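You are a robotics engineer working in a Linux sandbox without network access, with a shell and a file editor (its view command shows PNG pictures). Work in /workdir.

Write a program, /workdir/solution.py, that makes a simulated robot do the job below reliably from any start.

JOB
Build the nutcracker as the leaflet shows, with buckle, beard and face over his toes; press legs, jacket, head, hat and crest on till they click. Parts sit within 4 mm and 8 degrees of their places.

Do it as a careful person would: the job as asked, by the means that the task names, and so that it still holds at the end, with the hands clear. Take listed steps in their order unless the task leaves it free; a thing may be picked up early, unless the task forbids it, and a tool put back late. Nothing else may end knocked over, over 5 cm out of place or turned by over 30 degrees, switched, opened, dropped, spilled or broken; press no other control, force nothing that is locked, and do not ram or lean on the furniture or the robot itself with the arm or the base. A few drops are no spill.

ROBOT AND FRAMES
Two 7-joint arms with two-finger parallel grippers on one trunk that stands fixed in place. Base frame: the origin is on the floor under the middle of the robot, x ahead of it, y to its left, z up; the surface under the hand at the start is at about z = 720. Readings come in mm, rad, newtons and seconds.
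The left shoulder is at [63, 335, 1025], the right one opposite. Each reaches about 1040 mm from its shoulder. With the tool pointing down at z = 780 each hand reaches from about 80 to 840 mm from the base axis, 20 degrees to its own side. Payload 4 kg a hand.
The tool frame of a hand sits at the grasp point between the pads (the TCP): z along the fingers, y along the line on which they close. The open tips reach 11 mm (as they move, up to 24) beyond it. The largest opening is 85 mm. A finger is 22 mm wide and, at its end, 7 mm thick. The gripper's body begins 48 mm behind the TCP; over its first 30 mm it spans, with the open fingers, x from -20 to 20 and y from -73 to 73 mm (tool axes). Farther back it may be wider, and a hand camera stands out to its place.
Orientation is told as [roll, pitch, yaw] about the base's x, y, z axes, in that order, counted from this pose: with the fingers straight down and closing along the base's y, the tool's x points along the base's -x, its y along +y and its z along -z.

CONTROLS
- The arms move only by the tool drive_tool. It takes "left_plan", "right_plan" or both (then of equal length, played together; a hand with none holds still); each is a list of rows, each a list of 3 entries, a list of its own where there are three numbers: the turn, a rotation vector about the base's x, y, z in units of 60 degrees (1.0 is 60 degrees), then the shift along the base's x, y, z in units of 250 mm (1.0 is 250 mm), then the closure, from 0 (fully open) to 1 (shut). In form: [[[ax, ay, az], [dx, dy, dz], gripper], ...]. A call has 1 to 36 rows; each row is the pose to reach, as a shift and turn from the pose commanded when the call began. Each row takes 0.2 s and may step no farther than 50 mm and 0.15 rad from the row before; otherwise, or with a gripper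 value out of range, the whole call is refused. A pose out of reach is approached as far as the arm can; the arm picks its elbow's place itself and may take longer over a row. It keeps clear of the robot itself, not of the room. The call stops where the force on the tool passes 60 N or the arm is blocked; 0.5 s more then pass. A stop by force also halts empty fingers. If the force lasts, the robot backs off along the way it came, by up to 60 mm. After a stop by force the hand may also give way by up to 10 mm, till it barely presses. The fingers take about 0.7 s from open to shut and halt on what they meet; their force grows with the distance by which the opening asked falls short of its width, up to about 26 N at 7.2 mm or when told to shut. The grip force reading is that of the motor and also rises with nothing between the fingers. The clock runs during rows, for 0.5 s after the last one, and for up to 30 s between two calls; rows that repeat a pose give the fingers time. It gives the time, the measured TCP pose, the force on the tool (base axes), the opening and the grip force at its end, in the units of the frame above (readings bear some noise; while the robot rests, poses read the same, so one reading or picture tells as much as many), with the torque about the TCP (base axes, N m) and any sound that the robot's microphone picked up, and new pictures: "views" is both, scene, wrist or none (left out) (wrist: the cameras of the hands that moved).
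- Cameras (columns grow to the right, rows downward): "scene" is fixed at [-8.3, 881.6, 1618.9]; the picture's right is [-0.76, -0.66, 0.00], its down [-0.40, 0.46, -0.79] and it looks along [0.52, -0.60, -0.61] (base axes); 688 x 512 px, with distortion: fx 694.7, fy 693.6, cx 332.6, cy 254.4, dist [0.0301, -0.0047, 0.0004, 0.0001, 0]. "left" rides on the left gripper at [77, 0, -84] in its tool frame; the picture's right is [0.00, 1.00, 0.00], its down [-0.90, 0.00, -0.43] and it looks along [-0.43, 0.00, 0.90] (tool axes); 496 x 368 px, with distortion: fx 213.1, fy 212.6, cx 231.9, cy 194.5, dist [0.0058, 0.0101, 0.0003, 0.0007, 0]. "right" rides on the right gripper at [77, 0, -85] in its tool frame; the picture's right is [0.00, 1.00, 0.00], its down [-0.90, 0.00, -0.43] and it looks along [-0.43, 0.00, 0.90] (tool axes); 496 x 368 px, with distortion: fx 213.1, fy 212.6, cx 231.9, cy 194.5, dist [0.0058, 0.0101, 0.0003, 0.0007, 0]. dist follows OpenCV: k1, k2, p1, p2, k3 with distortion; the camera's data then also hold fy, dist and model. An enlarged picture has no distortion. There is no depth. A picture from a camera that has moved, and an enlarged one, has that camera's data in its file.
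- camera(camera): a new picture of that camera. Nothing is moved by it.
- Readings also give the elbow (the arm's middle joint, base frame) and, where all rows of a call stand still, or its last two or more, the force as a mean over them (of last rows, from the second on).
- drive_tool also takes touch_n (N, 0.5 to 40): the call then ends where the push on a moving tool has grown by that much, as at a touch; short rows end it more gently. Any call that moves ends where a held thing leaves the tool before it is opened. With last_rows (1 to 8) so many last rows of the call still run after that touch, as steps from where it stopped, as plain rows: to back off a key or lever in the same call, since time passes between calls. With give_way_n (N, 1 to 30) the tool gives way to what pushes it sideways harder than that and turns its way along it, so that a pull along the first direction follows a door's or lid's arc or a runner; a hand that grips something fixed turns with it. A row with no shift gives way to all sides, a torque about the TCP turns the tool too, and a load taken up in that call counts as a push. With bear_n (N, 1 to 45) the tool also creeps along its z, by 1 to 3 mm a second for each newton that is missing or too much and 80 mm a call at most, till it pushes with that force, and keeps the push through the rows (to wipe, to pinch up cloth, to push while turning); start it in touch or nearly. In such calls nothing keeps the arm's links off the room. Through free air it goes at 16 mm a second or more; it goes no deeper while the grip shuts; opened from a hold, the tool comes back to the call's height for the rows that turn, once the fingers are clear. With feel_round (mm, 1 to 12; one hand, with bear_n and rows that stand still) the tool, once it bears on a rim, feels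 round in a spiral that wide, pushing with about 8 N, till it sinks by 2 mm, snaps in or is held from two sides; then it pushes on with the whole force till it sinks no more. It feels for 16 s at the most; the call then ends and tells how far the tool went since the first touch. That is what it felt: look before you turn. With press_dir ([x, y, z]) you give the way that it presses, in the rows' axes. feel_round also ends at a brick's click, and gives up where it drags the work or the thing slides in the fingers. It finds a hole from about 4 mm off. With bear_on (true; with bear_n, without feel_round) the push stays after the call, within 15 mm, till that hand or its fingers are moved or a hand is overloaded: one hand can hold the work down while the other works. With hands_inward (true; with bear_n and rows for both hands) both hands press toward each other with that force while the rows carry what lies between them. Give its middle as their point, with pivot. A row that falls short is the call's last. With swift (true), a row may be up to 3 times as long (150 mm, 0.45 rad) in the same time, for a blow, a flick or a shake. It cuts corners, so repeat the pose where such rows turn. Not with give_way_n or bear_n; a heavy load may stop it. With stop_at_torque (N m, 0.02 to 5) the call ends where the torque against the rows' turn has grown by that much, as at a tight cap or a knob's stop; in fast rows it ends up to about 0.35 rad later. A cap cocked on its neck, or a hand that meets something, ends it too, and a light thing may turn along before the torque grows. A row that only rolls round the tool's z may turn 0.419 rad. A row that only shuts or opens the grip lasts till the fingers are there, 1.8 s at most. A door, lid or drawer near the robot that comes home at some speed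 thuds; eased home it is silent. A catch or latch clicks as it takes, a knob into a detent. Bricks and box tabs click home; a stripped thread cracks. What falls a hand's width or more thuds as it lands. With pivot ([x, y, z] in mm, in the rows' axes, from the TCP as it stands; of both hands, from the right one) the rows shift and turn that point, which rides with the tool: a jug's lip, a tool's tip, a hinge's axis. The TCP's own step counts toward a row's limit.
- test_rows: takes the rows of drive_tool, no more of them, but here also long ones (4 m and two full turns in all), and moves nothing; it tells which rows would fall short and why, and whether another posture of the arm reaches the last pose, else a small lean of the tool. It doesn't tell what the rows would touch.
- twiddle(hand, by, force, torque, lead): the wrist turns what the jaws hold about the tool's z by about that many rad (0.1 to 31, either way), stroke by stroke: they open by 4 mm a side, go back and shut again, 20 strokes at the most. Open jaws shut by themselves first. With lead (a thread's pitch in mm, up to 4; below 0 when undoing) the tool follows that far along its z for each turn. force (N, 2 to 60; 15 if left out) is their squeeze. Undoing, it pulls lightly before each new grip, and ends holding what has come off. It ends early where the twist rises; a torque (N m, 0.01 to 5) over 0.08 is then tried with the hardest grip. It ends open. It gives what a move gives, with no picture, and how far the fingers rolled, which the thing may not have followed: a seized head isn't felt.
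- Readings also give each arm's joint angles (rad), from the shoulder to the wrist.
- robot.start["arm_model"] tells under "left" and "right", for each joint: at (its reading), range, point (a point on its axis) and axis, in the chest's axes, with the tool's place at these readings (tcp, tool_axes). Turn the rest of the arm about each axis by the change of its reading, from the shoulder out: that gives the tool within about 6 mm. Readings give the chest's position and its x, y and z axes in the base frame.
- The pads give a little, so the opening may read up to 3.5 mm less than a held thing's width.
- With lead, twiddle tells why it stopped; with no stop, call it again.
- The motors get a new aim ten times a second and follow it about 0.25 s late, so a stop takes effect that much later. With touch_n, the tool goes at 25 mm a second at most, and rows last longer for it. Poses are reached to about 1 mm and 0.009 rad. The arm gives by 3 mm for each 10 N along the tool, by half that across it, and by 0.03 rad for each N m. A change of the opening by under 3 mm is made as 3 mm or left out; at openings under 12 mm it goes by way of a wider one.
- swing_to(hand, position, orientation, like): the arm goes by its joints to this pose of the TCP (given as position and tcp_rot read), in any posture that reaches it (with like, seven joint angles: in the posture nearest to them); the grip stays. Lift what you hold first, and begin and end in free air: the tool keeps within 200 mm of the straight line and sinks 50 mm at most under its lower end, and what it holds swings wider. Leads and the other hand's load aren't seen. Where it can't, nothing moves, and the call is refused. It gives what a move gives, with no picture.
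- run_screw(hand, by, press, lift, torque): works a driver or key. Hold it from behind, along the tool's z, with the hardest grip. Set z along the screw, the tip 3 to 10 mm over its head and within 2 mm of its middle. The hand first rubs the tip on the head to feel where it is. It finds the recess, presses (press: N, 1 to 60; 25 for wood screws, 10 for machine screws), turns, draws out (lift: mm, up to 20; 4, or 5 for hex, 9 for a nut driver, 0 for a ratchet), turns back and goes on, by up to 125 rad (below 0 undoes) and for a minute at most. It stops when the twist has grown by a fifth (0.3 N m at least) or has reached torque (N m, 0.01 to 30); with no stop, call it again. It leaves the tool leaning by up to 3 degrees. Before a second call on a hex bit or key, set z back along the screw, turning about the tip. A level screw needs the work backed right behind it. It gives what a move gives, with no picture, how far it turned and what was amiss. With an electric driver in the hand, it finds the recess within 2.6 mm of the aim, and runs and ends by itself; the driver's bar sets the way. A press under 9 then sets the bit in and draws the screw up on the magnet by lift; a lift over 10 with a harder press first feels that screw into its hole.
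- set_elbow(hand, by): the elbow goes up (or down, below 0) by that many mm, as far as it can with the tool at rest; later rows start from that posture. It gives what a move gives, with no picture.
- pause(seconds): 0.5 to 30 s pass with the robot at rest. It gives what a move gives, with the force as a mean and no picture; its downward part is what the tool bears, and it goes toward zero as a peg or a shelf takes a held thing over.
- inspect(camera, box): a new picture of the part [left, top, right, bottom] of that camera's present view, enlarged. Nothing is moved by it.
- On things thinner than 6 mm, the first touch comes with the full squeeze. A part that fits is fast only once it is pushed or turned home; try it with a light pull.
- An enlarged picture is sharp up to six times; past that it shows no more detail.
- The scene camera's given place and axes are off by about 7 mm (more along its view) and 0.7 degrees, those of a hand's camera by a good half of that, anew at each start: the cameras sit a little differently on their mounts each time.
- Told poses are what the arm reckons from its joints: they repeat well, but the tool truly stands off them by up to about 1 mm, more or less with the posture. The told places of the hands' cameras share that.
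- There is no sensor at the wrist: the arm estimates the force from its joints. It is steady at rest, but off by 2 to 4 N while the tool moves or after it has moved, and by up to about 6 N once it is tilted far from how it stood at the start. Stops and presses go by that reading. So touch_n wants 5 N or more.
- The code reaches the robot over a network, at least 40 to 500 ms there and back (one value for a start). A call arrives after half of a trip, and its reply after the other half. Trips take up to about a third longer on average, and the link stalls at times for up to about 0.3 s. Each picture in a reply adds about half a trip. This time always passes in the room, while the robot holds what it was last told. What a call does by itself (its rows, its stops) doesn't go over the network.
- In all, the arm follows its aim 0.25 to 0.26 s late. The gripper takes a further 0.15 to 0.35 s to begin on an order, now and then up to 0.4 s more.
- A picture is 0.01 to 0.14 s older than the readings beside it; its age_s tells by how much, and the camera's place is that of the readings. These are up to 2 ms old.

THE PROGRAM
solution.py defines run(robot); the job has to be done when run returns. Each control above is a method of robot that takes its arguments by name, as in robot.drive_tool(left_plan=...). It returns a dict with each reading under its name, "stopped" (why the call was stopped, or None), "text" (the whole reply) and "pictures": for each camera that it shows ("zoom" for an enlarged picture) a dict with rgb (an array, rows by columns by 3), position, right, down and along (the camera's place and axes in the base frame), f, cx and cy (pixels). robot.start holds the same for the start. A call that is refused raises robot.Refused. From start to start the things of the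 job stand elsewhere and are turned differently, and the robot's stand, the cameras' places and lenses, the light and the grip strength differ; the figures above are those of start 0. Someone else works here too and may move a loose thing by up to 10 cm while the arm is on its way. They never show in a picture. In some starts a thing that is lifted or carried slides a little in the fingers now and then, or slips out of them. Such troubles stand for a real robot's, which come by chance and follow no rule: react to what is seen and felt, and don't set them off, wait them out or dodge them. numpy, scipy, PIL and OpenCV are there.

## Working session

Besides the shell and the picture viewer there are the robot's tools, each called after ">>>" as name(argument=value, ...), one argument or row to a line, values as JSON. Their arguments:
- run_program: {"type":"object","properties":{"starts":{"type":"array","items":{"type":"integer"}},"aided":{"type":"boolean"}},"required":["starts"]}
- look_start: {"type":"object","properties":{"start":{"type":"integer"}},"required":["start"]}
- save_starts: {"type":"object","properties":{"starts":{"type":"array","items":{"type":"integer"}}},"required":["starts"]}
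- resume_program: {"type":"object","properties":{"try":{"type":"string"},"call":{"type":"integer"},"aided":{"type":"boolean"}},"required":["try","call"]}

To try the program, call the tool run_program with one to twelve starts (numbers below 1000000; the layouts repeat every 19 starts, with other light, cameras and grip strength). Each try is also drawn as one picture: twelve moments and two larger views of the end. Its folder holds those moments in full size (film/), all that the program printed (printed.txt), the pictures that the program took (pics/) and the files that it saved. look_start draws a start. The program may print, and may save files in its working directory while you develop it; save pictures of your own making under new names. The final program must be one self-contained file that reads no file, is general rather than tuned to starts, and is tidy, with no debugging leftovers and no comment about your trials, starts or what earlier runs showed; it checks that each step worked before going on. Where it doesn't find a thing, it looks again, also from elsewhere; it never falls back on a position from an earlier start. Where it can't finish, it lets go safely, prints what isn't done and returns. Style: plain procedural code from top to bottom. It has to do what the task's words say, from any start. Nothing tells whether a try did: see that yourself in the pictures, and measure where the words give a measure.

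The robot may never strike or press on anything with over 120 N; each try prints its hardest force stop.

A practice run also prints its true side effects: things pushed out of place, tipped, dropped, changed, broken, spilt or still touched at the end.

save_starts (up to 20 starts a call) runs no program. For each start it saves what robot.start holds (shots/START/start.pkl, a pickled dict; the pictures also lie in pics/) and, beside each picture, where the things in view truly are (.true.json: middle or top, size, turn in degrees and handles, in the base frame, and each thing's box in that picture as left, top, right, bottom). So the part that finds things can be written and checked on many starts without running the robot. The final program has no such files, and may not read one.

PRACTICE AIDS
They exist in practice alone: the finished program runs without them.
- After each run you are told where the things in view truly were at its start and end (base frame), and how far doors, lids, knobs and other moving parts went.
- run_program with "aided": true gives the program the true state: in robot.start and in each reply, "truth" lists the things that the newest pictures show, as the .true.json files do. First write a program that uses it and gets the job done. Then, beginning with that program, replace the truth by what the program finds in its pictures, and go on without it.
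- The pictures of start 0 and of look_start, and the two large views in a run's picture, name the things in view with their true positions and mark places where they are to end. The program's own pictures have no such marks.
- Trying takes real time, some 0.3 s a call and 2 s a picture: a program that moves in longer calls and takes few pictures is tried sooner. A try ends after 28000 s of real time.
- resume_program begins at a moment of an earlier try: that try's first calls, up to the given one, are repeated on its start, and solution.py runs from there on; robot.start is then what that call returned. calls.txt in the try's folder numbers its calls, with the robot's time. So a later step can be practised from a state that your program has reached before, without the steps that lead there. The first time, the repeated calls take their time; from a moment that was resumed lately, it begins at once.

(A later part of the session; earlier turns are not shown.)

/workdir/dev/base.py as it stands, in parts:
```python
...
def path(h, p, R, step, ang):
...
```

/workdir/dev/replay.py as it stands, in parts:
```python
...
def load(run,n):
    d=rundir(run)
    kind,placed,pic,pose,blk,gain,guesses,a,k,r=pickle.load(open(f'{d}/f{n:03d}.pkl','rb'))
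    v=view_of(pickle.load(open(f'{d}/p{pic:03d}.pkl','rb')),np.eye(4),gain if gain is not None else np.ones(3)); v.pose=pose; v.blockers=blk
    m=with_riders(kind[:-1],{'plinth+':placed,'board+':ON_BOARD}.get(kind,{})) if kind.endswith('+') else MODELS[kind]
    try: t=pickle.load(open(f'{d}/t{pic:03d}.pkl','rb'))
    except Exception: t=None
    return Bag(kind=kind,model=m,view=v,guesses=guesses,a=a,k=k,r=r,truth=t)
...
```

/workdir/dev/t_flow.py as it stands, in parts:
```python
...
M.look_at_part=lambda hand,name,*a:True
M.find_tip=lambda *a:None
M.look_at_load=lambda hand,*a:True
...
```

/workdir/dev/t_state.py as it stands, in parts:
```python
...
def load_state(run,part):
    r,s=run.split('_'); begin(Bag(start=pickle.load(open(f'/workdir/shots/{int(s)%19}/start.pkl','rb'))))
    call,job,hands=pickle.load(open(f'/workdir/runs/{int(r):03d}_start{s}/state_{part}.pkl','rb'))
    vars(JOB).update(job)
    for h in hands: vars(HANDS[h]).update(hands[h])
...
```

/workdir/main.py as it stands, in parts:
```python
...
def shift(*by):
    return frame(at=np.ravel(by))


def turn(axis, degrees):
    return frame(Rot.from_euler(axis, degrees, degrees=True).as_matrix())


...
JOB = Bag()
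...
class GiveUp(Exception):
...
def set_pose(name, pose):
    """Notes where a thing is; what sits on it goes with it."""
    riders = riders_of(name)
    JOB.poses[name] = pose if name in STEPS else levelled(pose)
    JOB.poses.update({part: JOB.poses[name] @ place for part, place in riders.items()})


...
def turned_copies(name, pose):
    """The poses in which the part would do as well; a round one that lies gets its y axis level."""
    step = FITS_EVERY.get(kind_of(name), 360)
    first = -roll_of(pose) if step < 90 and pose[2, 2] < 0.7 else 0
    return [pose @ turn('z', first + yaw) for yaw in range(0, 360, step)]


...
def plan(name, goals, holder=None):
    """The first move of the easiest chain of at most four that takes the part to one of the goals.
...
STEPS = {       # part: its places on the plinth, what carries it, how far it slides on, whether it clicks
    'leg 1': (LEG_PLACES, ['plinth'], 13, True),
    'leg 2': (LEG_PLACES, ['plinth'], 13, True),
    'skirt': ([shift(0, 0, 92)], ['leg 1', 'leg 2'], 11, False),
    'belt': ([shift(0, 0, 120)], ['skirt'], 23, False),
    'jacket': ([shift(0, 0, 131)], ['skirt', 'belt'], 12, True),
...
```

>>> run_program(
  starts=[481,482,483,484,485,486,487,488,489,490,491,492],
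)

```text
start 481: the program ran to its end; ended at 737 s after 399 calls; force stops 0; side effects: none; picture: runs/060_start481/film.png
truly, at the start (base frame, mm): nutcracker plinth middle [640.0, 123.0, 738.0], turned 113.0 degrees; coat skirt middle [635.0, -15.0, 746.0], turned -122.0 degrees; buckled belt middle [697.0, 510.0, 746.0], turned -100.0 degrees; sleeved arm middle [753.0, 422.0, 795.0], turned -100.0 degrees; sleeved arm middle [765.0, 485.0, 795.0], turned 80.0 degrees; parade staff middle [638.0, 516.0, 810.0], turned -100.0 degrees; booted leg middle [591.0, 423.0, 780.0], turned -100.0 degrees; booted leg middle [650.0, 412.0, 780.0], turned -100.0 degrees; braided jacket middle [669.0, -176.0, 747.0], turned 101.0 degrees; painted head middle [562.0, -283.0, 746.0], turned -160.0 degrees; tall hat middle [810.0, -160.0, 744.0], turned -115.0 degrees; hat crest middle [697.0, -346.0, 729.0], turned -153.0 degrees; nutcracker parts board middle [685.0, 467.0, 775.0], turned -100.0 degrees
truly, at the end (base frame, mm): nutcracker plinth middle [640.0, 123.0, 738.0], turned 113.0 degrees; coat skirt middle [640.0, 124.0, 838.0], turned -68.0 degrees; buckled belt middle [641.0, 124.0, 846.0], turned 112.0 degrees; sleeved arm middle [629.0, 153.0, 874.0], turned 112.0 degrees; sleeved arm middle [652.0, 94.0, 874.0], turned -68.0 degrees; parade staff middle [685.0, 91.0, 812.0], turned -8.0 degrees; booted leg middle [635.0, 137.0, 784.0], turned -172.0 degrees; booted leg middle [646.0, 110.0, 784.0], turned -98.0 degrees; braided jacket middle [636.0, 122.0, 890.0], turned 112.0 degrees; painted head middle [644.0, 125.0, 944.0], turned 112.0 degrees; tall hat middle [640.0, 124.0, 984.0], turned 177.0 degrees; hat crest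 middle [640.0, 124.0, 1014.0], turned -89.0 degrees; nutcracker parts board middle [685.0, 467.0, 775.0], turned -100.0 degrees
The nutcracker is built.

start 482: the program ran to its end; ended at 752 s after 405 calls; force stops 0; side effects: none; picture: runs/060_start482/film.png
truly, at the start (base frame, mm): nutcracker plinth middle [667.0, 135.0, 738.0], turned -64.0 degrees; coat skirt middle [666.0, -279.0, 746.0], turned -128.0 degrees; buckled belt middle [706.0, 415.0, 746.0], turned -106.0 degrees; sleeved arm middle [754.0, 322.0, 795.0], turned -106.0 degrees; sleeved arm middle [771.0, 383.0, 795.0], turned 74.0 degrees; parade staff middle [649.0, 427.0, 810.0], turned -106.0 degrees; booted leg middle [592.0, 339.0, 780.0], turned -106.0 degrees; booted leg middle [650.0, 322.0, 780.0], turned -106.0 degrees; braided jacket middle [662.0, -110.0, 747.0], turned 118.0 degrees; painted head middle [703.0, -470.0, 746.0], turned 43.0 degrees; tall hat middle [778.0, -299.0, 744.0], turned -56.0 degrees; hat crest middle [751.0, -387.0, 729.0], turned 22.0 degrees; nutcracker parts board middle [690.0, 373.0, 775.0], turned -106.0 degrees; nutcracker leaflet middle [866.0, 13.0, 853.0], turned -88.0 degrees
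truly, at the end (base frame, mm): nutcracker plinth middle [667.0, 135.0, 738.0], turned -64.0 degrees; coat skirt middle [667.0, 135.0, 838.0], turned -64.0 degrees; buckled belt middle [666.0, 134.0, 846.0], turned -64.0 degrees; sleeved arm middle [653.0, 163.0, 874.0], turned 116.0 degrees; sleeved arm middle [681.0, 106.0, 874.0], turned -64.0 degrees; parade staff middle [621.0, 168.0, 813.0], turned -19.0 degrees; booted leg middle [674.0, 122.0, 784.0], turned -139.0 degrees; booted leg middle [661.0, 148.0, 784.0], turned -140.0 degrees; braided jacket middle [671.0, 137.0, 890.0], turned -64.0 degrees; painted head middle [664.0, 134.0, 944.0], turned -64.0 degrees; tall hat middle [668.0, 135.0, 984.0], turned 57.0 degrees; nutcracker parts board middle [690.0, 373.0, 775.0], turned -106.0 degrees
The nutcracker is built.

start 483: the program ran to its end; ended at 627 s after 400 calls; force stops 0; side effects: none; picture: runs/060_start483/film.png
truly, at the start (base frame, mm): nutcracker plinth middle [641.0, 129.0, 738.0], turned 24.0 degrees; coat skirt middle [906.0, -220.0, 746.0], turned 13.0 degrees; buckled belt middle [661.0, 469.0, 746.0], turned -85.0 degrees; sleeved arm middle [739.0, 399.0, 795.0], turned -85.0 degrees; sleeved arm middle [734.0, 463.0, 795.0], turned 95.0 degrees; parade staff middle [603.0, 459.0, 810.0], turned -85.0 degrees; booted leg middle [583.0, 356.0, 780.0], turned -85.0 degrees; booted leg middle [643.0, 362.0, 780.0], turned -85.0 degrees; braided jacket middle [575.0, -185.0, 747.0], turned 115.0 degrees; painted head middle [613.0, -313.0, 746.0], turned 147.0 degrees; tall hat middle [576.0, -12.0, 744.0], turned 66.0 degrees; hat crest middle [745.0, -239.0, 729.0], turned -142.0 degrees;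 nutcracker parts board middle [662.0, 424.0, 775.0], turned -85.0 degrees; nutcracker leaflet middle [846.0, 56.0, 853.0], turned -89.0 degrees
truly, at the end (base frame, mm): nutcracker plinth middle [641.0, 129.0, 738.0], turned 24.0 degrees; coat skirt middle [641.0, 129.0, 838.0], turned 23.0 degrees; buckled belt middle [641.0, 127.0, 846.0], turned 24.0 degrees; sleeved arm middle [612.0, 116.0, 874.0], turned -157.0 degrees; sleeved arm middle [670.0, 141.0, 874.0], turned 23.0 degrees; parade staff middle [611.0, 84.0, 813.0], turned 68.0 degrees; booted leg middle [654.0, 135.0, 784.0], turned -38.0 degrees; booted leg middle [627.0, 123.0, 784.0], turned -110.0 degrees; braided jacket middle [639.0, 133.0, 890.0], turned 23.0 degrees; painted head middle [642.0, 126.0, 944.0], turned 23.0 degrees; tall hat middle [641.0, 129.0, 984.0], turned 44.0 degrees; hat crest middle [641.0, 129.0, 1013.0], turned -82.0 degrees; nutcracker parts board middle [662.0, 424.0, 775.0], turned -85.0 degrees
The nutcracker is built.

start 484: the program ran to its end; ended at 714 s after 424 calls; force stops 0; side effects: none; picture: runs/060_start484/film.png
truly, at the start (base frame, mm): nutcracker plinth middle [646.0, 75.0, 738.0], turned 4.0 degrees; coat skirt middle [798.0, -258.0, 746.0], turned 172.0 degrees; buckled belt middle [710.0, 435.0, 746.0], turned -98.0 degrees; sleeved arm middle [770.0, 349.0, 795.0], turned -98.0 degrees; sleeved arm middle [779.0, 412.0, 795.0], turned 82.0 degrees; parade staff middle [651.0, 438.0, 810.0], turned -98.0 degrees; booted leg middle [608.0, 343.0, 780.0], turned -98.0 degrees; booted leg middle [667.0, 335.0, 780.0], turned -98.0 degrees; braided jacket middle [703.0, -365.0, 747.0], turned 94.0 degrees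; painted head middle [587.0, -158.0, 746.0], turned 113.0 degrees; tall hat middle [697.0, -144.0, 744.0], turned 170.0 degrees; hat crest middle [643.0, -240.0, 729.0], turned -90.0 degrees; nutcracker parts board middle [700.0, 391.0, 775.0], turned -98.0 degrees
truly, at the end (base frame, mm): nutcracker plinth middle [646.0, 75.0, 738.0], turned 4.0 degrees; coat skirt middle [647.0, 75.0, 838.0], turned -176.0 degrees; buckled belt middle [647.0, 74.0, 846.0], turned 4.0 degrees; sleeved arm middle [615.0, 73.0, 874.0], turned -176.0 degrees; sleeved arm middle [678.0, 78.0, 874.0], turned 4.0 degrees; parade staff middle [602.0, 44.0, 812.0], turned 50.0 degrees; booted leg middle [661.0, 76.0, 784.0], turned -174.0 degrees; booted leg middle [632.0, 74.0, 784.0], turned 16.0 degrees; braided jacket middle [647.0, 80.0, 890.0], turned 4.0 degrees; painted head middle [647.0, 72.0, 944.0], turned 4.0 degrees; tall hat middle [647.0, 75.0, 984.0], turned 98.0 degrees; hat crest middle [647.0, 75.0, 1013.0], turned -86.0 degrees; nutcracker parts board middle [700.0, 391.0, 775.0], turned -98.0 degrees
The leg 1 slipped out of the left hand.
The nutcracker is built.

start 485: the program ran to its end; ended at 842 s after 445 calls; force stops 0; side effects: none; picture: runs/060_start485/film.png
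truly, at the start (base frame, mm): nutcracker plinth middle [646.0, 93.0, 738.0], turned 68.0 degrees; coat skirt middle [570.0, -130.0, 746.0], turned -141.0 degrees; buckled belt middle [691.0, 488.0, 746.0], turned -92.0 degrees; sleeved arm middle [759.0, 409.0, 795.0], turned -92.0 degrees; sleeved arm middle [762.0, 472.0, 795.0], turned 88.0 degrees; parade staff middle [632.0, 485.0, 810.0], turned -92.0 degrees; booted leg middle [598.0, 386.0, 780.0], turned -92.0 degrees; booted leg middle [658.0, 384.0, 780.0], turned -92.0 degrees; braided jacket middle [874.0, -242.0, 747.0], turned -126.0 degrees; painted head middle [668.0, -250.0, 746.0], turned -44.0 degrees; tall hat middle [681.0, -75.0, 744.0], turned 28.0 degrees; hat crest middle [806.0, -181.0, 729.0], turned 100.0 degrees; nutcracker parts board middle [686.0, 443.0, 775.0], turned -92.0 degrees; nutcracker leaflet middle [869.0, 78.0, 853.0], turned -91.0 degrees
truly, at the end (base frame, mm): nutcracker plinth middle [646.0, 93.0, 738.0], turned 68.0 degrees; coat skirt middle [646.0, 92.0, 838.0], turned -113.0 degrees; buckled belt middle [647.0, 92.0, 846.0], turned 67.0 degrees; sleeved arm middle [633.0, 63.0, 874.0], turned -113.0 degrees; sleeved arm middle [658.0, 121.0, 874.0], turned 67.0 degrees; parade staff middle [654.0, 38.0, 812.0], turned 38.0 degrees; booted leg middle [651.0, 106.0, 784.0], turned 157.0 degrees; booted leg middle [640.0, 79.0, 784.0], turned -99.0 degrees; braided jacket middle [642.0, 94.0, 890.0], turned 67.0 degrees; painted head middle [649.0, 91.0, 944.0], turned 67.0 degrees; tall hat middle [646.0, 92.0, 984.0], turned 25.0 degrees; hat crest middle [646.0, 92.0, 1014.0], turned -114.0 degrees; nutcracker parts board middle [686.0, 443.0, 775.0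], turned -92.0 degrees
The nutcracker is built.

start 486: the program ran to its end; ended at 585 s after 383 calls; force stops 0; side effects: none; picture: runs/060_start486/film.png
truly, at the start (base frame, mm): nutcracker plinth middle [651.0, 182.0, 738.0], turned -96.0 degrees; coat skirt middle [702.0, 21.0, 746.0], turned -63.0 degrees; buckled belt middle [667.0, 515.0, 746.0], turned -78.0 degrees; sleeved arm middle [753.0, 455.0, 795.0], turned -78.0 degrees; sleeved arm middle [740.0, 517.0, 795.0], turned 102.0 degrees; parade staff middle [611.0, 498.0, 810.0], turned -78.0 degrees; booted leg middle [602.0, 394.0, 780.0], turned -78.0 degrees; booted leg middle [661.0, 406.0, 780.0], turned -78.0 degrees; braided jacket middle [587.0, -72.0, 747.0], turned 69.0 degrees; painted head middle [671.0, -228.0, 746.0], turned -58.0 degrees; tall hat middle [836.0, -210.0, 744.0], turned -105.0 degrees; hat crest middle [717.0, -82.0, 729.0], turned 27.0 degrees; nutcracker parts board middle [673.0, 470.0, 775.0], turned -78.0 degrees
truly, at the end (base frame, mm): nutcracker plinth middle [652.0, 182.0, 738.0], turned -96.0 degrees; coat skirt middle [652.0, 182.0, 838.0], turned 84.0 degrees; buckled belt middle [650.0, 182.0, 846.0], turned -96.0 degrees; sleeved arm middle [649.0, 151.0, 874.0], turned -96.0 degrees; sleeved arm middle [655.0, 213.0, 874.0], turned 84.0 degrees; parade staff middle [628.0, 231.0, 812.0], turned -50.0 degrees; booted leg middle [650.0, 167.0, 784.0], turned -141.0 degrees; booted leg middle [653.0, 196.0, 784.0], turned 69.0 degrees; braided jacket middle [656.0, 182.0, 890.0], turned -96.0 degrees; painted head middle [648.0, 182.0, 944.0], turned -97.0 degrees; tall hat middle [652.0, 182.0, 984.0], turned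 -81.0 degrees; hat crest middle [652.0, 182.0, 1013.0], turned -78.0 degrees; nutcracker parts board middle [673.0, 470.0, 775.0], turned -78.0 degrees
The nutcracker is built.

start 487: the program ran to its end; ended at 752 s after 454 calls; force stops 0; side effects: none; picture: runs/060_start487/film.png
truly, at the start (base frame, mm): nutcracker plinth middle [664.0, 26.0, 738.0], turned -81.0 degrees; coat skirt middle [615.0, 196.0, 746.0], turned -77.0 degrees; buckled belt middle [692.0, 429.0, 746.0], turned -82.0 degrees; sleeved arm middle [774.0, 363.0, 795.0], turned -82.0 degrees; sleeved arm middle [765.0, 426.0, 795.0], turned 98.0 degrees; parade staff middle [635.0, 416.0, 810.0], turned -82.0 degrees; booted leg middle [619.0, 312.0, 780.0], turned -82.0 degrees; booted leg middle [679.0, 321.0, 780.0], turned -82.0 degrees; braided jacket middle [718.0, -390.0, 747.0], turned -139.0 degrees; painted head middle [662.0, -160.0, 746.0], turned 75.0 degrees; tall hat middle [808.0, -234.0, 744.0], turned 14.0 degrees; hat crest middle [825.0, -320.0, 729.0], turned 174.0 degrees; nutcracker parts board middle [695.0, 384.0, 775.0], turned -82.0 degrees
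truly, at the end (base frame, mm): nutcracker plinth middle [664.0, 26.0, 738.0], turned -81.0 degrees; coat skirt middle [664.0, 26.0, 838.0], turned -82.0 degrees; buckled belt middle [663.0, 26.0, 846.0], turned -82.0 degrees; sleeved arm middle [668.0, -5.0, 874.0], turned -82.0 degrees; sleeved arm middle [660.0, 58.0, 874.0], turned 98.0 degrees; parade staff middle [630.0, 68.0, 812.0], turned -52.0 degrees; booted leg middle [667.0, 11.0, 784.0], turned -126.0 degrees; booted leg middle [662.0, 40.0, 784.0], turned -111.0 degrees; braided jacket middle [669.0, 27.0, 890.0], turned -82.0 degrees; painted head middle [661.0, 26.0, 944.0], turned -82.0 degrees; tall hat middle [664.0, 26.0, 984.0], turned -39.0 degrees; hat crest middle [664.0, 26.0, 1013.0], turned -71.0 degrees; nutcracker parts board middle [695.0, 384.0, 775.0], turned -82.0 degrees
The nutcracker is built.

start 488: the program ran to its end; ended at 1022 s after 526 calls; force stops 0; side effects: none; picture: runs/060_start488/film.png
truly, at the start (base frame, mm): nutcracker plinth middle [654.0, 76.0, 738.0], turned 41.0 degrees; coat skirt middle [723.0, -174.0, 746.0], turned -2.0 degrees; buckled belt middle [699.0, 403.0, 746.0], turned -81.0 degrees; sleeved arm middle [781.0, 338.0, 795.0], turned -81.0 degrees; sleeved arm middle [771.0, 401.0, 795.0], turned 99.0 degrees; parade staff middle [642.0, 389.0, 810.0], turned -81.0 degrees; booted leg middle [627.0, 286.0, 780.0], turned -81.0 degrees; booted leg middle [686.0, 295.0, 780.0], turned -81.0 degrees; braided jacket middle [629.0, -111.0, 747.0], turned -122.0 degrees; painted head middle [601.0, -353.0, 746.0], turned 139.0 degrees; tall hat middle [630.0, -204.0, 744.0], turned -115.0 degrees; hat crest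 middle [768.0, -290.0, 729.0], turned 163.0 degrees; nutcracker parts board middle [702.0, 358.0, 775.0], turned -81.0 degrees; nutcracker leaflet middle [869.0, -38.0, 853.0], turned -89.0 degrees
truly, at the end (base frame, mm): nutcracker plinth middle [655.0, 76.0, 738.0], turned 41.0 degrees; coat skirt middle [654.0, 75.0, 838.0], turned 40.0 degrees; buckled belt middle [655.0, 75.0, 846.0], turned 40.0 degrees; sleeved arm middle [679.0, 95.0, 874.0], turned 40.0 degrees; sleeved arm middle [630.0, 55.0, 874.0], turned -140.0 degrees; parade staff middle [637.0, 24.0, 812.0], turned -48.0 degrees; booted leg middle [644.0, 66.0, 784.0], turned -6.0 degrees; booted leg middle [666.0, 85.0, 784.0], turned -109.0 degrees; braided jacket middle [651.0, 79.0, 890.0], turned 40.0 degrees; painted head middle [657.0, 73.0, 944.0], turned 39.0 degrees; tall hat middle [655.0, 75.0, 984.0], turned -122.0 degrees; hat crest middle [655.0, 75.0, 1014.0], turned 168.0 degrees
The arm 2 slipped out of the left hand.
The crest slipped out of the right hand.
The nutcracker is built.

start 489: the program ran to its end; ended at 596 s after 403 calls; force stops 0; side effects: none; picture: runs/060_start489/film.png
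truly, at the start (base frame, mm): nutcracker plinth middle [646.0, 34.0, 738.0], turned -140.0 degrees; coat skirt middle [672.0, -127.0, 746.0], turned -20.0 degrees; buckled belt middle [713.0, 414.0, 746.0], turned -96.0 degrees; sleeved arm middle [776.0, 330.0, 795.0], turned -96.0 degrees; sleeved arm middle [782.0, 393.0, 795.0], turned 84.0 degrees; parade staff middle [654.0, 415.0, 810.0], turned -96.0 degrees; booted leg middle [613.0, 319.0, 780.0], turned -96.0 degrees; booted leg middle [673.0, 312.0, 780.0], turned -96.0 degrees; braided jacket middle [585.0, -245.0, 747.0], turned 96.0 degrees; painted head middle [643.0, -409.0, 746.0], turned 2.0 degrees; tall hat middle [897.0, -294.0, 744.0], turned -66.0 degrees; hat crest middle [737.0, -258.0, 729.0], turned 9.0 degrees; nutcracker parts board middle [704.0, 369.0, 775.0], turned -96.0 degrees
truly, at the end (base frame, mm): nutcracker plinth middle [647.0, 34.0, 738.0], turned -140.0 degrees; coat skirt middle [647.0, 34.0, 838.0], turned -140.0 degrees; buckled belt middle [646.0, 35.0, 846.0], turned -140.0 degrees; sleeved arm middle [623.0, 13.0, 874.0], turned -139.0 degrees; sleeved arm middle [671.0, 54.0, 874.0], turned 41.0 degrees; parade staff middle [664.0, 86.0, 812.0], turned -94.0 degrees; booted leg middle [635.0, 25.0, 784.0], turned 160.0 degrees; booted leg middle [658.0, 43.0, 784.0], turned -126.0 degrees; braided jacket middle [650.0, 30.0, 890.0], turned -139.0 degrees; painted head middle [645.0, 36.0, 944.0], turned -139.0 degrees; tall hat middle [647.0, 34.0, 984.0], turned 34.0 degrees; hat crest middle [647.0, 34.0, 1014.0], turned -74.0 degrees
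The nutcracker is built.

start 490: the program ran to its end; ended at 711 s after 422 calls; force stops 0; side effects: none; picture: runs/060_start490/film.png
truly, at the start (base frame, mm): nutcracker plinth middle [627.0, 18.0, 738.0], turned -117.0 degrees; coat skirt middle [765.0, -437.0, 746.0], turned 30.0 degrees; buckled belt middle [786.0, 368.0, 746.0], turned -106.0 degrees; sleeved arm middle [833.0, 275.0, 795.0], turned -106.0 degrees; sleeved arm middle [851.0, 336.0, 795.0], turned 74.0 degrees; parade staff middle [728.0, 380.0, 810.0], turned -106.0 degrees; booted leg middle [672.0, 292.0, 780.0], turned -106.0 degrees; booted leg middle [729.0, 275.0, 780.0], turned -106.0 degrees; braided jacket middle [586.0, -237.0, 747.0], turned 119.0 degrees; painted head middle [683.0, -338.0, 746.0], turned -18.0 degrees; tall hat middle [634.0, -120.0, 744.0], turned -62.0 degrees; hat crest middle [704.0, -118.0, 729.0], turned -76.0 degrees; nutcracker leaflet middle [863.0, -21.0, 853.0], turned -92.0 degrees
truly, at the end (base frame, mm): nutcracker plinth middle [627.0, 18.0, 738.0], turned -117.0 degrees; coat skirt middle [628.0, 18.0, 838.0], turned 63.0 degrees; buckled belt middle [626.0, 18.0, 846.0], turned -117.0 degrees; sleeved arm middle [613.0, -10.0, 874.0], turned -117.0 degrees; sleeved arm middle [642.0, 46.0, 874.0], turned 63.0 degrees; parade staff middle [625.0, 70.0, 813.0], turned -102.0 degrees; booted leg middle [620.0, 5.0, 784.0], turned 169.0 degrees; booted leg middle [634.0, 30.0, 784.0], turned -149.0 degrees; braided jacket middle [632.0, 16.0, 890.0], turned -117.0 degrees; painted head middle [624.0, 19.0, 944.0], turned -117.0 degrees; tall hat middle [628.0, 18.0, 984.0], turned -29.0 degrees; hat crest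 middle [628.0, 18.0, 1013.0], turned -90.0 degrees
The head slipped out of the right hand.
The nutcracker is built.

start 491: the program ran to its end; ended at 782 s after 400 calls; force stops 0; side effects: none; picture: runs/060_start491/film.png
truly, at the start (base frame, mm): nutcracker plinth middle [636.0, 218.0, 738.0], turned -15.0 degrees; coat skirt middle [687.0, 82.0, 746.0], turned -117.0 degrees; buckled belt middle [715.0, 482.0, 746.0], turned -105.0 degrees; sleeved arm middle [764.0, 390.0, 795.0], turned -105.0 degrees; sleeved arm middle [780.0, 451.0, 795.0], turned 75.0 degrees; parade staff middle [657.0, 492.0, 810.0], turned -105.0 degrees; booted leg middle [602.0, 403.0, 780.0], turned -105.0 degrees; booted leg middle [661.0, 387.0, 780.0], turned -105.0 degrees; braided jacket middle [614.0, -361.0, 747.0], turned 96.0 degrees; painted head middle [637.0, -97.0, 746.0], turned -9.0 degrees; tall hat middle [845.0, -217.0, 744.0], turned 76.0 degrees; hat crest middle [694.0, 7.0, 729.0], turned 164.0 degrees; nutcracker parts board middle [700.0, 439.0, 775.0], turned -105.0 degrees
truly, at the end (base frame, mm): nutcracker plinth middle [636.0, 218.0, 738.0], turned -15.0 degrees; coat skirt middle [636.0, 218.0, 838.0], turned 165.0 degrees; buckled belt middle [636.0, 216.0, 846.0], turned -14.0 degrees; sleeved arm middle [667.0, 209.0, 874.0], turned -15.0 degrees; sleeved arm middle [606.0, 226.0, 874.0], turned 165.0 degrees; parade staff middle [583.0, 206.0, 813.0], turned 15.0 degrees; booted leg middle [650.0, 214.0, 784.0], turned -89.0 degrees; booted leg middle [622.0, 222.0, 784.0], turned -136.0 degrees; braided jacket middle [638.0, 222.0, 890.0], turned -15.0 degrees; painted head middle [635.0, 214.0,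 944.0], turned -18.0 degrees; tall hat middle [637.0, 218.0, 984.0], turned 121.0 degrees; hat crest middle [637.0, 218.0, 1013.0], turned 106.0 degrees; nutcracker parts board middle [700.0, 439.0, 775.0], turned -105.0 degrees
The nutcracker is built.

start 492: the program ran to its end; ended at 702 s after 405 calls; force stops 0; side effects: none; picture: runs/060_start492/film.png
truly, at the start (base frame, mm): nutcracker plinth middle [632.0, 140.0, 738.0], turned -110.0 degrees; coat skirt middle [612.0, -113.0, 746.0], turned 102.0 degrees; buckled belt middle [671.0, 446.0, 746.0], turned -96.0 degrees; sleeved arm middle [734.0, 362.0, 795.0], turned -96.0 degrees; sleeved arm middle [740.0, 425.0, 795.0], turned 84.0 degrees; parade staff middle [612.0, 447.0, 810.0], turned -96.0 degrees; booted leg middle [571.0, 350.0, 780.0], turned -96.0 degrees; booted leg middle [631.0, 344.0, 780.0], turned -96.0 degrees; braided jacket middle [602.0, -208.0, 758.0], turned -107.0 degrees; painted head middle [725.0, -239.0, 746.0], turned 126.0 degrees; tall hat middle [841.0, -242.0, 744.0], turned -165.0 degrees; hat crest middle [799.0, -387.0, 729.0], turned -129.0 degrees; nutcracker parts board middle [662.0, 401.0, 775.0], turned -96.0 degrees
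truly, at the end (base frame, mm): nutcracker plinth middle [632.0, 140.0, 738.0], turned -110.0 degrees; coat skirt middle [632.0, 140.0, 838.0], turned -109.0 degrees; buckled belt middle [631.0, 141.0, 846.0], turned -109.0 degrees; sleeved arm middle [622.0, 111.0, 874.0], turned -109.0 degrees; sleeved arm middle [642.0, 170.0, 874.0], turned 71.0 degrees; parade staff middle [621.0, 194.0, 812.0], turned -63.0 degrees; booted leg middle [627.0, 127.0, 784.0], turned -170.0 degrees; booted leg middle [637.0, 154.0, 784.0], turned 56.0 degrees; braided jacket middle [636.0, 139.0, 890.0], turned -109.0 degrees; painted head middle [629.0, 142.0, 944.0], turned -108.0 degrees; tall hat middle [632.0, 141.0, 984.0], turned 144.0 degrees; hat crest middle [632.0, 141.0, 1014.0], turned -80.0 degrees; nutcracker parts board middle [662.0, 401.0, 775.0], turned -96.0 degrees
The nutcracker is built.
```

View /workdir/runs/060_start482/film.png

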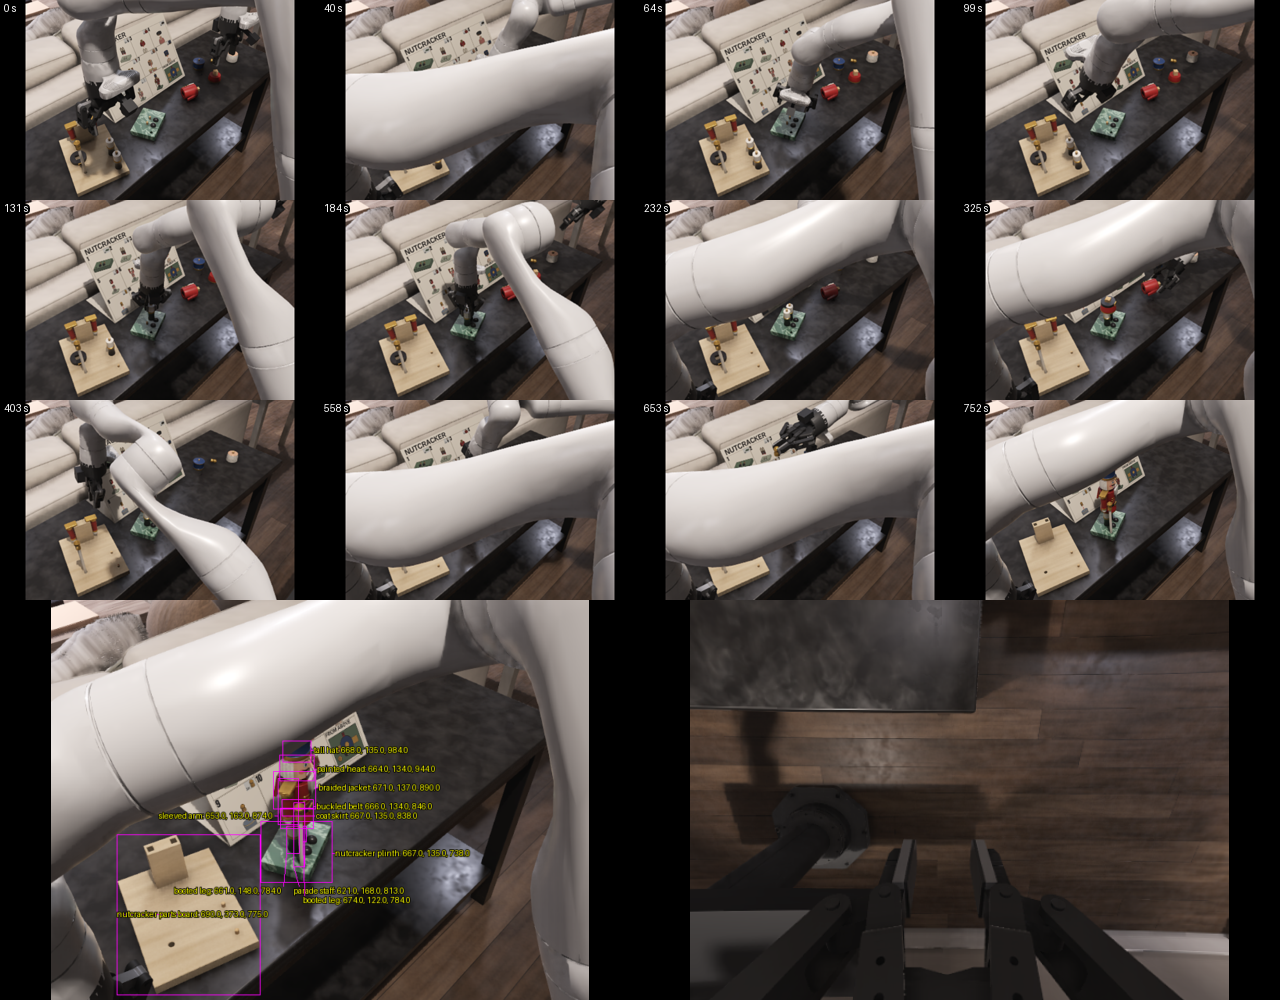

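```bash
cd /workdir; cut -c1-330 /tmp/rand1.txt; ls runs/060_start482 runs/060_start482/film; ls runs/060_start482/pics | tail -8
```

```text
seed 675898 0 |leg l25/12 |leg l25/0 |ski l18/0 |bel l52/0 |jac r67/49h l56/12 |arm l22/2 l22/9 l22/2++ see57 |arm l22/9 see34 |hea r48/25 |hat l56/25 |cre r19/1 |sta l9/38 (49s 17m L6606 R152)
seed 663182 1 |leg l25/12 |leg l25/0 |ski l18/12 |bel l52/0 |jac r67/49h l56/25 |arm l22/2++ l22/9 l22/2 see57 |arm l22/9 see34 |hea l48/38 |hat l56/5 |cre r19/2 |sta l9/63 (79s 16m L6308 R231)
seed 631773 2 |leg l25/12 |leg l25/5 |ski r18/0 |bel l52/0 |jac r67/16h r67/62 |arm l22/22 l22/15 l22/2 l22/9 l22/22 see49 |arm l22/15 see26 |hea r48/12 |hat r56/12 |cre r19/2 |sta l9/38 (90s 18m L6782 R32)
seed 558665 3 |leg l25/12 |leg l25/0 |ski r18/12 |bel l52/0 |jac r56/12 |arm l22/8L-8+ l22/9L8 l22/12L-8 l22/9L8 see34 |arm l22/12L-8 see52 |hea r48/25 |hat r56/25 |cre r19/1 |sta l9/38 (176s 17m L6626 R141)
seed 911645 4 |leg l25/12 |leg l25/0 |ski l18/12 |bel l52/0 |jac r67/12h l56/25 |arm l22/9 l22/2 l22/3 l22/9 l22/3 see34 |arm l22/9 see30 |hea r48/38 |hat r56/38 |cre r28/60h r19/1 |sta l9/63 (94s 16m L6500 R211)
seed 742856 5 |leg l25/12 |leg l25/0 |ski l18/12 |bel l52/0 |jac r67/12 |arm l22/2++++ see30 |arm l22/2 see30 |hea l48/12 |hat r56/38 |cre r19/1 |sta l9/38 (78s 14m L6060 R28)
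seed 284485 Traceback (most recent call last):
  File "/workdir/dev/t_flow.py", line 82, in <module>
    for s in [int(a) for a in sys.argv[1:] if a.isdigit()] or range(19): sim(s,only)
                                                                         ~~~^^^^^^^^
  File "/workdir/dev/t_flow.py", line 72, in sim
    LOG.append('|'+name[:3]); M.fit_part(name)
                              ~~~~~~~~~~^^^^^^
  File "/workdir/main.py", line 2049, in fit_part
    search_for(name)
    ~~~~~~~~~~^^^^^^
  File "/workdir/main.py", line 1144, in search_for
    view = overview(hand, y, x, tilt)
  File "/workdir/main.py", line 1134, in overview
    return snap(hand)
  File "/workdir/main.py", line 898, in snap
    reply = JOB.robot.inspect(camera=hand.name, box=np.r_[middle - half, middle + half].round().astype(int).tolist())
            ^^^^^^^^^^^^^^^^^
AttributeError: 'Fake' object has no attribute 'inspect'
runs/060_start482:
calls.txt
film
film.png
pics
printed.txt
solution.py

runs/060_start482/film:
00_0s.png
01_40s.png
02_64s.png
03_99s.png
04_131s.png
05_184s.png
06_232s.png
07_325s.png
08_403s.png
09_558s.png
10_653s.png
11_752s.png
442_zoom.json
442_zoom.png
445_zoom.json
445_zoom.png
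448_zoom.json
448_zoom.png
451_zoom.json
451_zoom.png
```

```bash
cd /workdir; python3 - <<'EOF'
import cv2,glob,numpy as np
ims=[]
for s in (482,484,488,490):
    fs=sorted(glob.glob(f'runs/060_start{s}/pics/*_zoom.png'),key=lambda p:int(p.split('/')[-1].split('_')[0]))[-4:]
    ims.append(np.hstack([cv2.putText(cv2.resize(cv2.imread(f),(330,245)),f'{s} '+f.split('/')[-1][:3],(4,16),0,.5,(0,255,255),1) for f in fs]))
cv2.imwrite('/tmp/a.png',np.vstack(ims))
EOF
python3 - <<'EOF'
import re
p='/workdir/dev/t_flow.py'; s=open(p).read()
s=s.replace("M.find_tip=","def _nosearch(name):\n    pickle.dump((0,{k:v for k,v in vars(JOB).items() if k not in ('robot','reply','grips','shunned')},{}),open('/tmp/noplan.pkl','wb')); raise GiveUp('NOPLAN '+name)\nM.search_for=_nosearch\nM.find_tip=",1)
open(p,'w').write(s)
EOF
timeout 560 python3 dev/t_flow.py 6 -r seed=284485 2>&1 | cut -c1-500
```

```text
seed 284485 6 |leg l25/12 |leg l25/0 |ski l18/0 |bel l52/0 |jac r67/5h l67/49 |arm l22/8 l22/22 l22/2 l22/9 l22/8 see27 |arm l22/22 see49 |hea r48/25 |hat r56/38 |cre r19/1 |sta GIVEUP NOPLAN staff (86s 14m L6579 R70)
```

View /tmp/a.png

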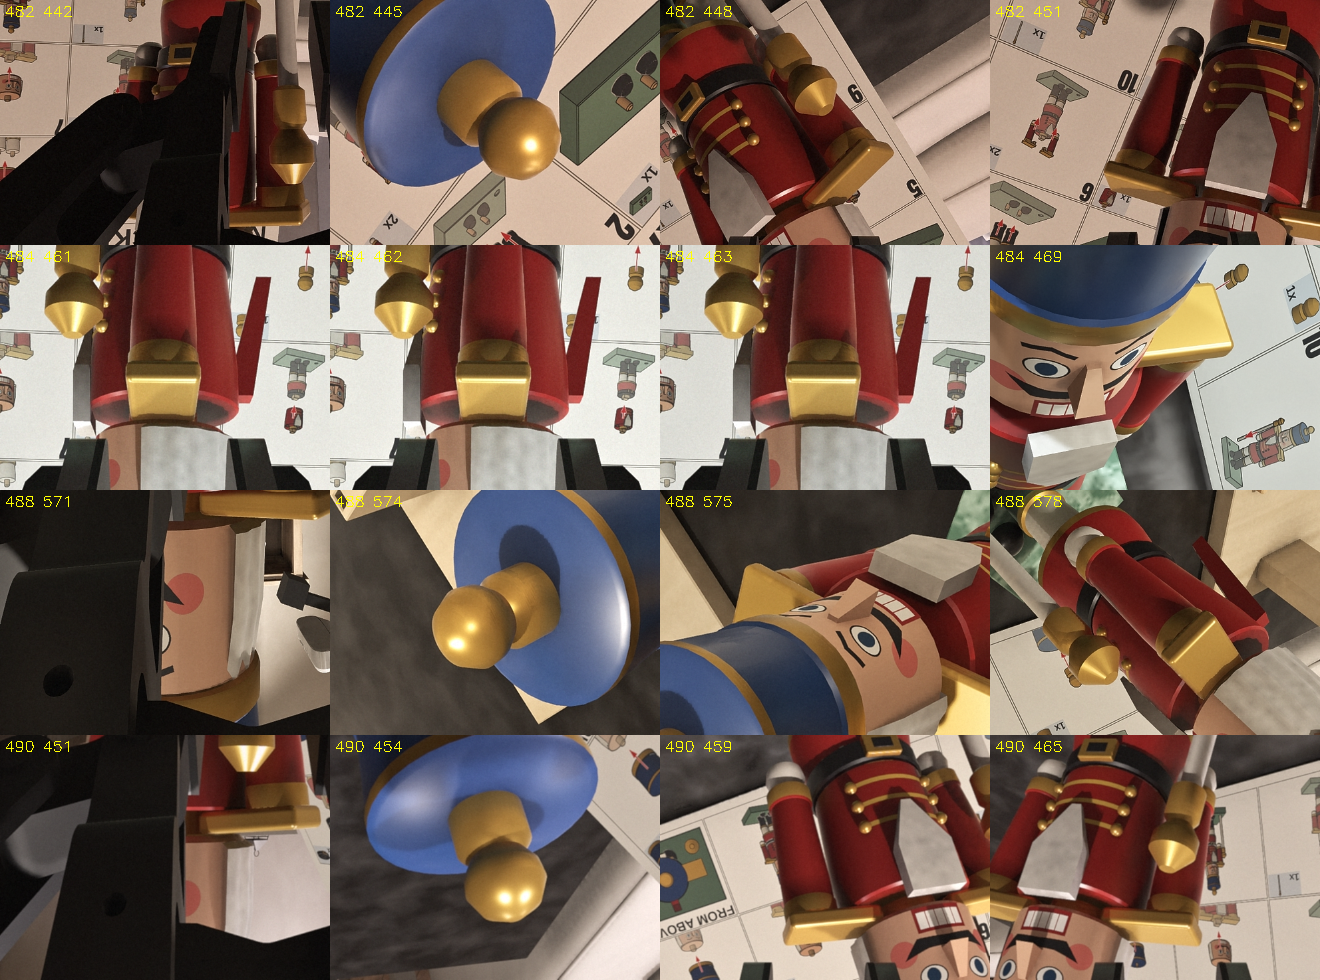

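```bash
cd /workdir; cat > dev/t1.py <<'EOF'
from t_state import *
import glob,re
runs={}
for p in sorted(glob.glob('/workdir/runs/05[4-9]_start*/state_staff.pkl')):
    r,s=re.search(r'(\d+)_start(\d+)',p).groups(); runs.setdefault(int(s)%19,[]).append(f'{r}_{s}')
G=None
for lay in [int(a) for a in sys.argv[1:]]:
  if lay not in runs: continue
  load_state(runs[lay][-1],'staff')
  if G: JOB.grips=G
  p0=JOB.poses['plinth'][:3,3].copy(); out=[]; t=time.time()
  for yaw in range(90,225,12):
    set_pose('plinth',shift(p0)@turn('z',yaw))
    goals=[JOB.poses['plinth']@c for c in turned_copies('staff',STEPS['staff'][0][0])]
    JOB.cramped=False; m=plan('staff',goals); G=JOB.grips; c=''
    if not m: JOB.cramped=True; m=plan('staff',goals); c='c'
    out.append(f'{yaw}:'+(c+m.hand.name[0]+'%.0f'%m.width+'h'*(m.goal is None) if m else 'NONE'))
  print(lay,*out,'%.0fs'%(time.time()-t),flush=True)
EOF
export OMP_NUM_THREADS=1; timeout 500 python3 dev/t1.py 6 0 2 4 8 10 12 14 16 18 > /tmp/s1.txt 2>&1 & timeout 500 python3 dev/t1.py 1 3 5 7 9 11 13 15 17 > /tmp/s2.txt 2>&1; wait; cat /tmp/s1.txt /tmp/s2.txt | sort -n; python3 - <<'EOF'
import pickle,numpy as np,sys
sys.path.insert(0,'/workdir')
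j=pickle.load(open('/tmp/noplan.pkl','rb'))[1]
T=j['poses']['plinth']; print(T[:3,3],np.degrees(np.arctan2(T[1,0],T[0,0])))
EOF
```

```text
0 90:r9 102:r9 114:r9 126:r9 138:cl9 150:l9 162:l9 174:l9 186:l9 198:l9 210:l9 222:l9 160s
1 90:l9 102:l9 114:r9 126:r9 138:cl9 150:l9 162:l9 174:l9 186:l9 198:l9 210:l9 222:l9 162s
2 90:r9 102:r9 114:r9 126:r9 138:r9 150:l9 162:l9 174:l9 186:l9 198:l9 210:l9 222:l9 93s
3 90:r9 102:r9 114:r9 126:r9 138:l9 150:l9 162:l9 174:l9 186:l9 198:l9 210:l9 222:l9 104s
5 90:r9 102:r9 114:r9 126:r9 138:cr9 150:l9 162:l9 174:l9 186:l9 198:l9 210:l9 222:l9 168s
6 90:l9 102:l9 114:cl9 126:NONE 138:l9 150:l9 162:l9 174:l9 186:l9 198:l9 210:l9 222:l9 173s
[640. 123. 720.] 124.27928655499272
```

```bash
cd /workdir; for d in runs/05[2-9]_start*; do s=${d#*start}; f=$d/log.txt; [ -f $f ] || continue; n=$(sed -n '/fit_part staff/,$p' $f | grep -c "plan None"); t=$(sed -n '/fit_part staff/,$p' $f | grep -c "> take"); p=$(sed -n '/fit_part staff/,$p' $f | grep -c "> put_on"); if [ $n -gt 0 ] || [ $t -gt 1 ] || [ $p -gt 1 ]; then echo "$d lay $((s%19)) none $n takes $t puts $p"; fi; done; echo; for d in runs/05[2-9]_start*; do s=${d#*start}; f=$d/log.txt; [ -f $f ] || continue; awk -v d="$d lay $((s%19))" '/> fit_part/{p=$(NF-1)" "$NF} /plan None/{c[p]++} END{for(k in c) print d, k, c[k]}' $f; done
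```

```text
runs/052_start420 lay 2 none 2 takes 22 puts 6
runs/052_start422 lay 4 none 0 takes 1 puts 2
runs/053_start420 lay 2 none 2 takes 3 puts 7
runs/054_start424 lay 6 none 1 takes 4 puts 3
runs/056_start443 lay 6 none 2 takes 3 puts 2
runs/058_start462 lay 6 none 2 takes 3 puts 2

runs/052_start420 lay 2 fit_part staff 2
runs/053_start420 lay 2 fit_part staff 2
runs/054_start424 lay 6 fit_part staff 1
runs/054_start428 lay 10 arm 2 1
runs/056_start443 lay 6 fit_part staff 2
runs/058_start452 lay 15 arm 2 1
runs/058_start453 lay 16 arm 1 1
runs/058_start461 lay 5 arm 1 9
runs/058_start462 lay 6 fit_part staff 2
runs/059_start471 lay 15 arm 2 6
```

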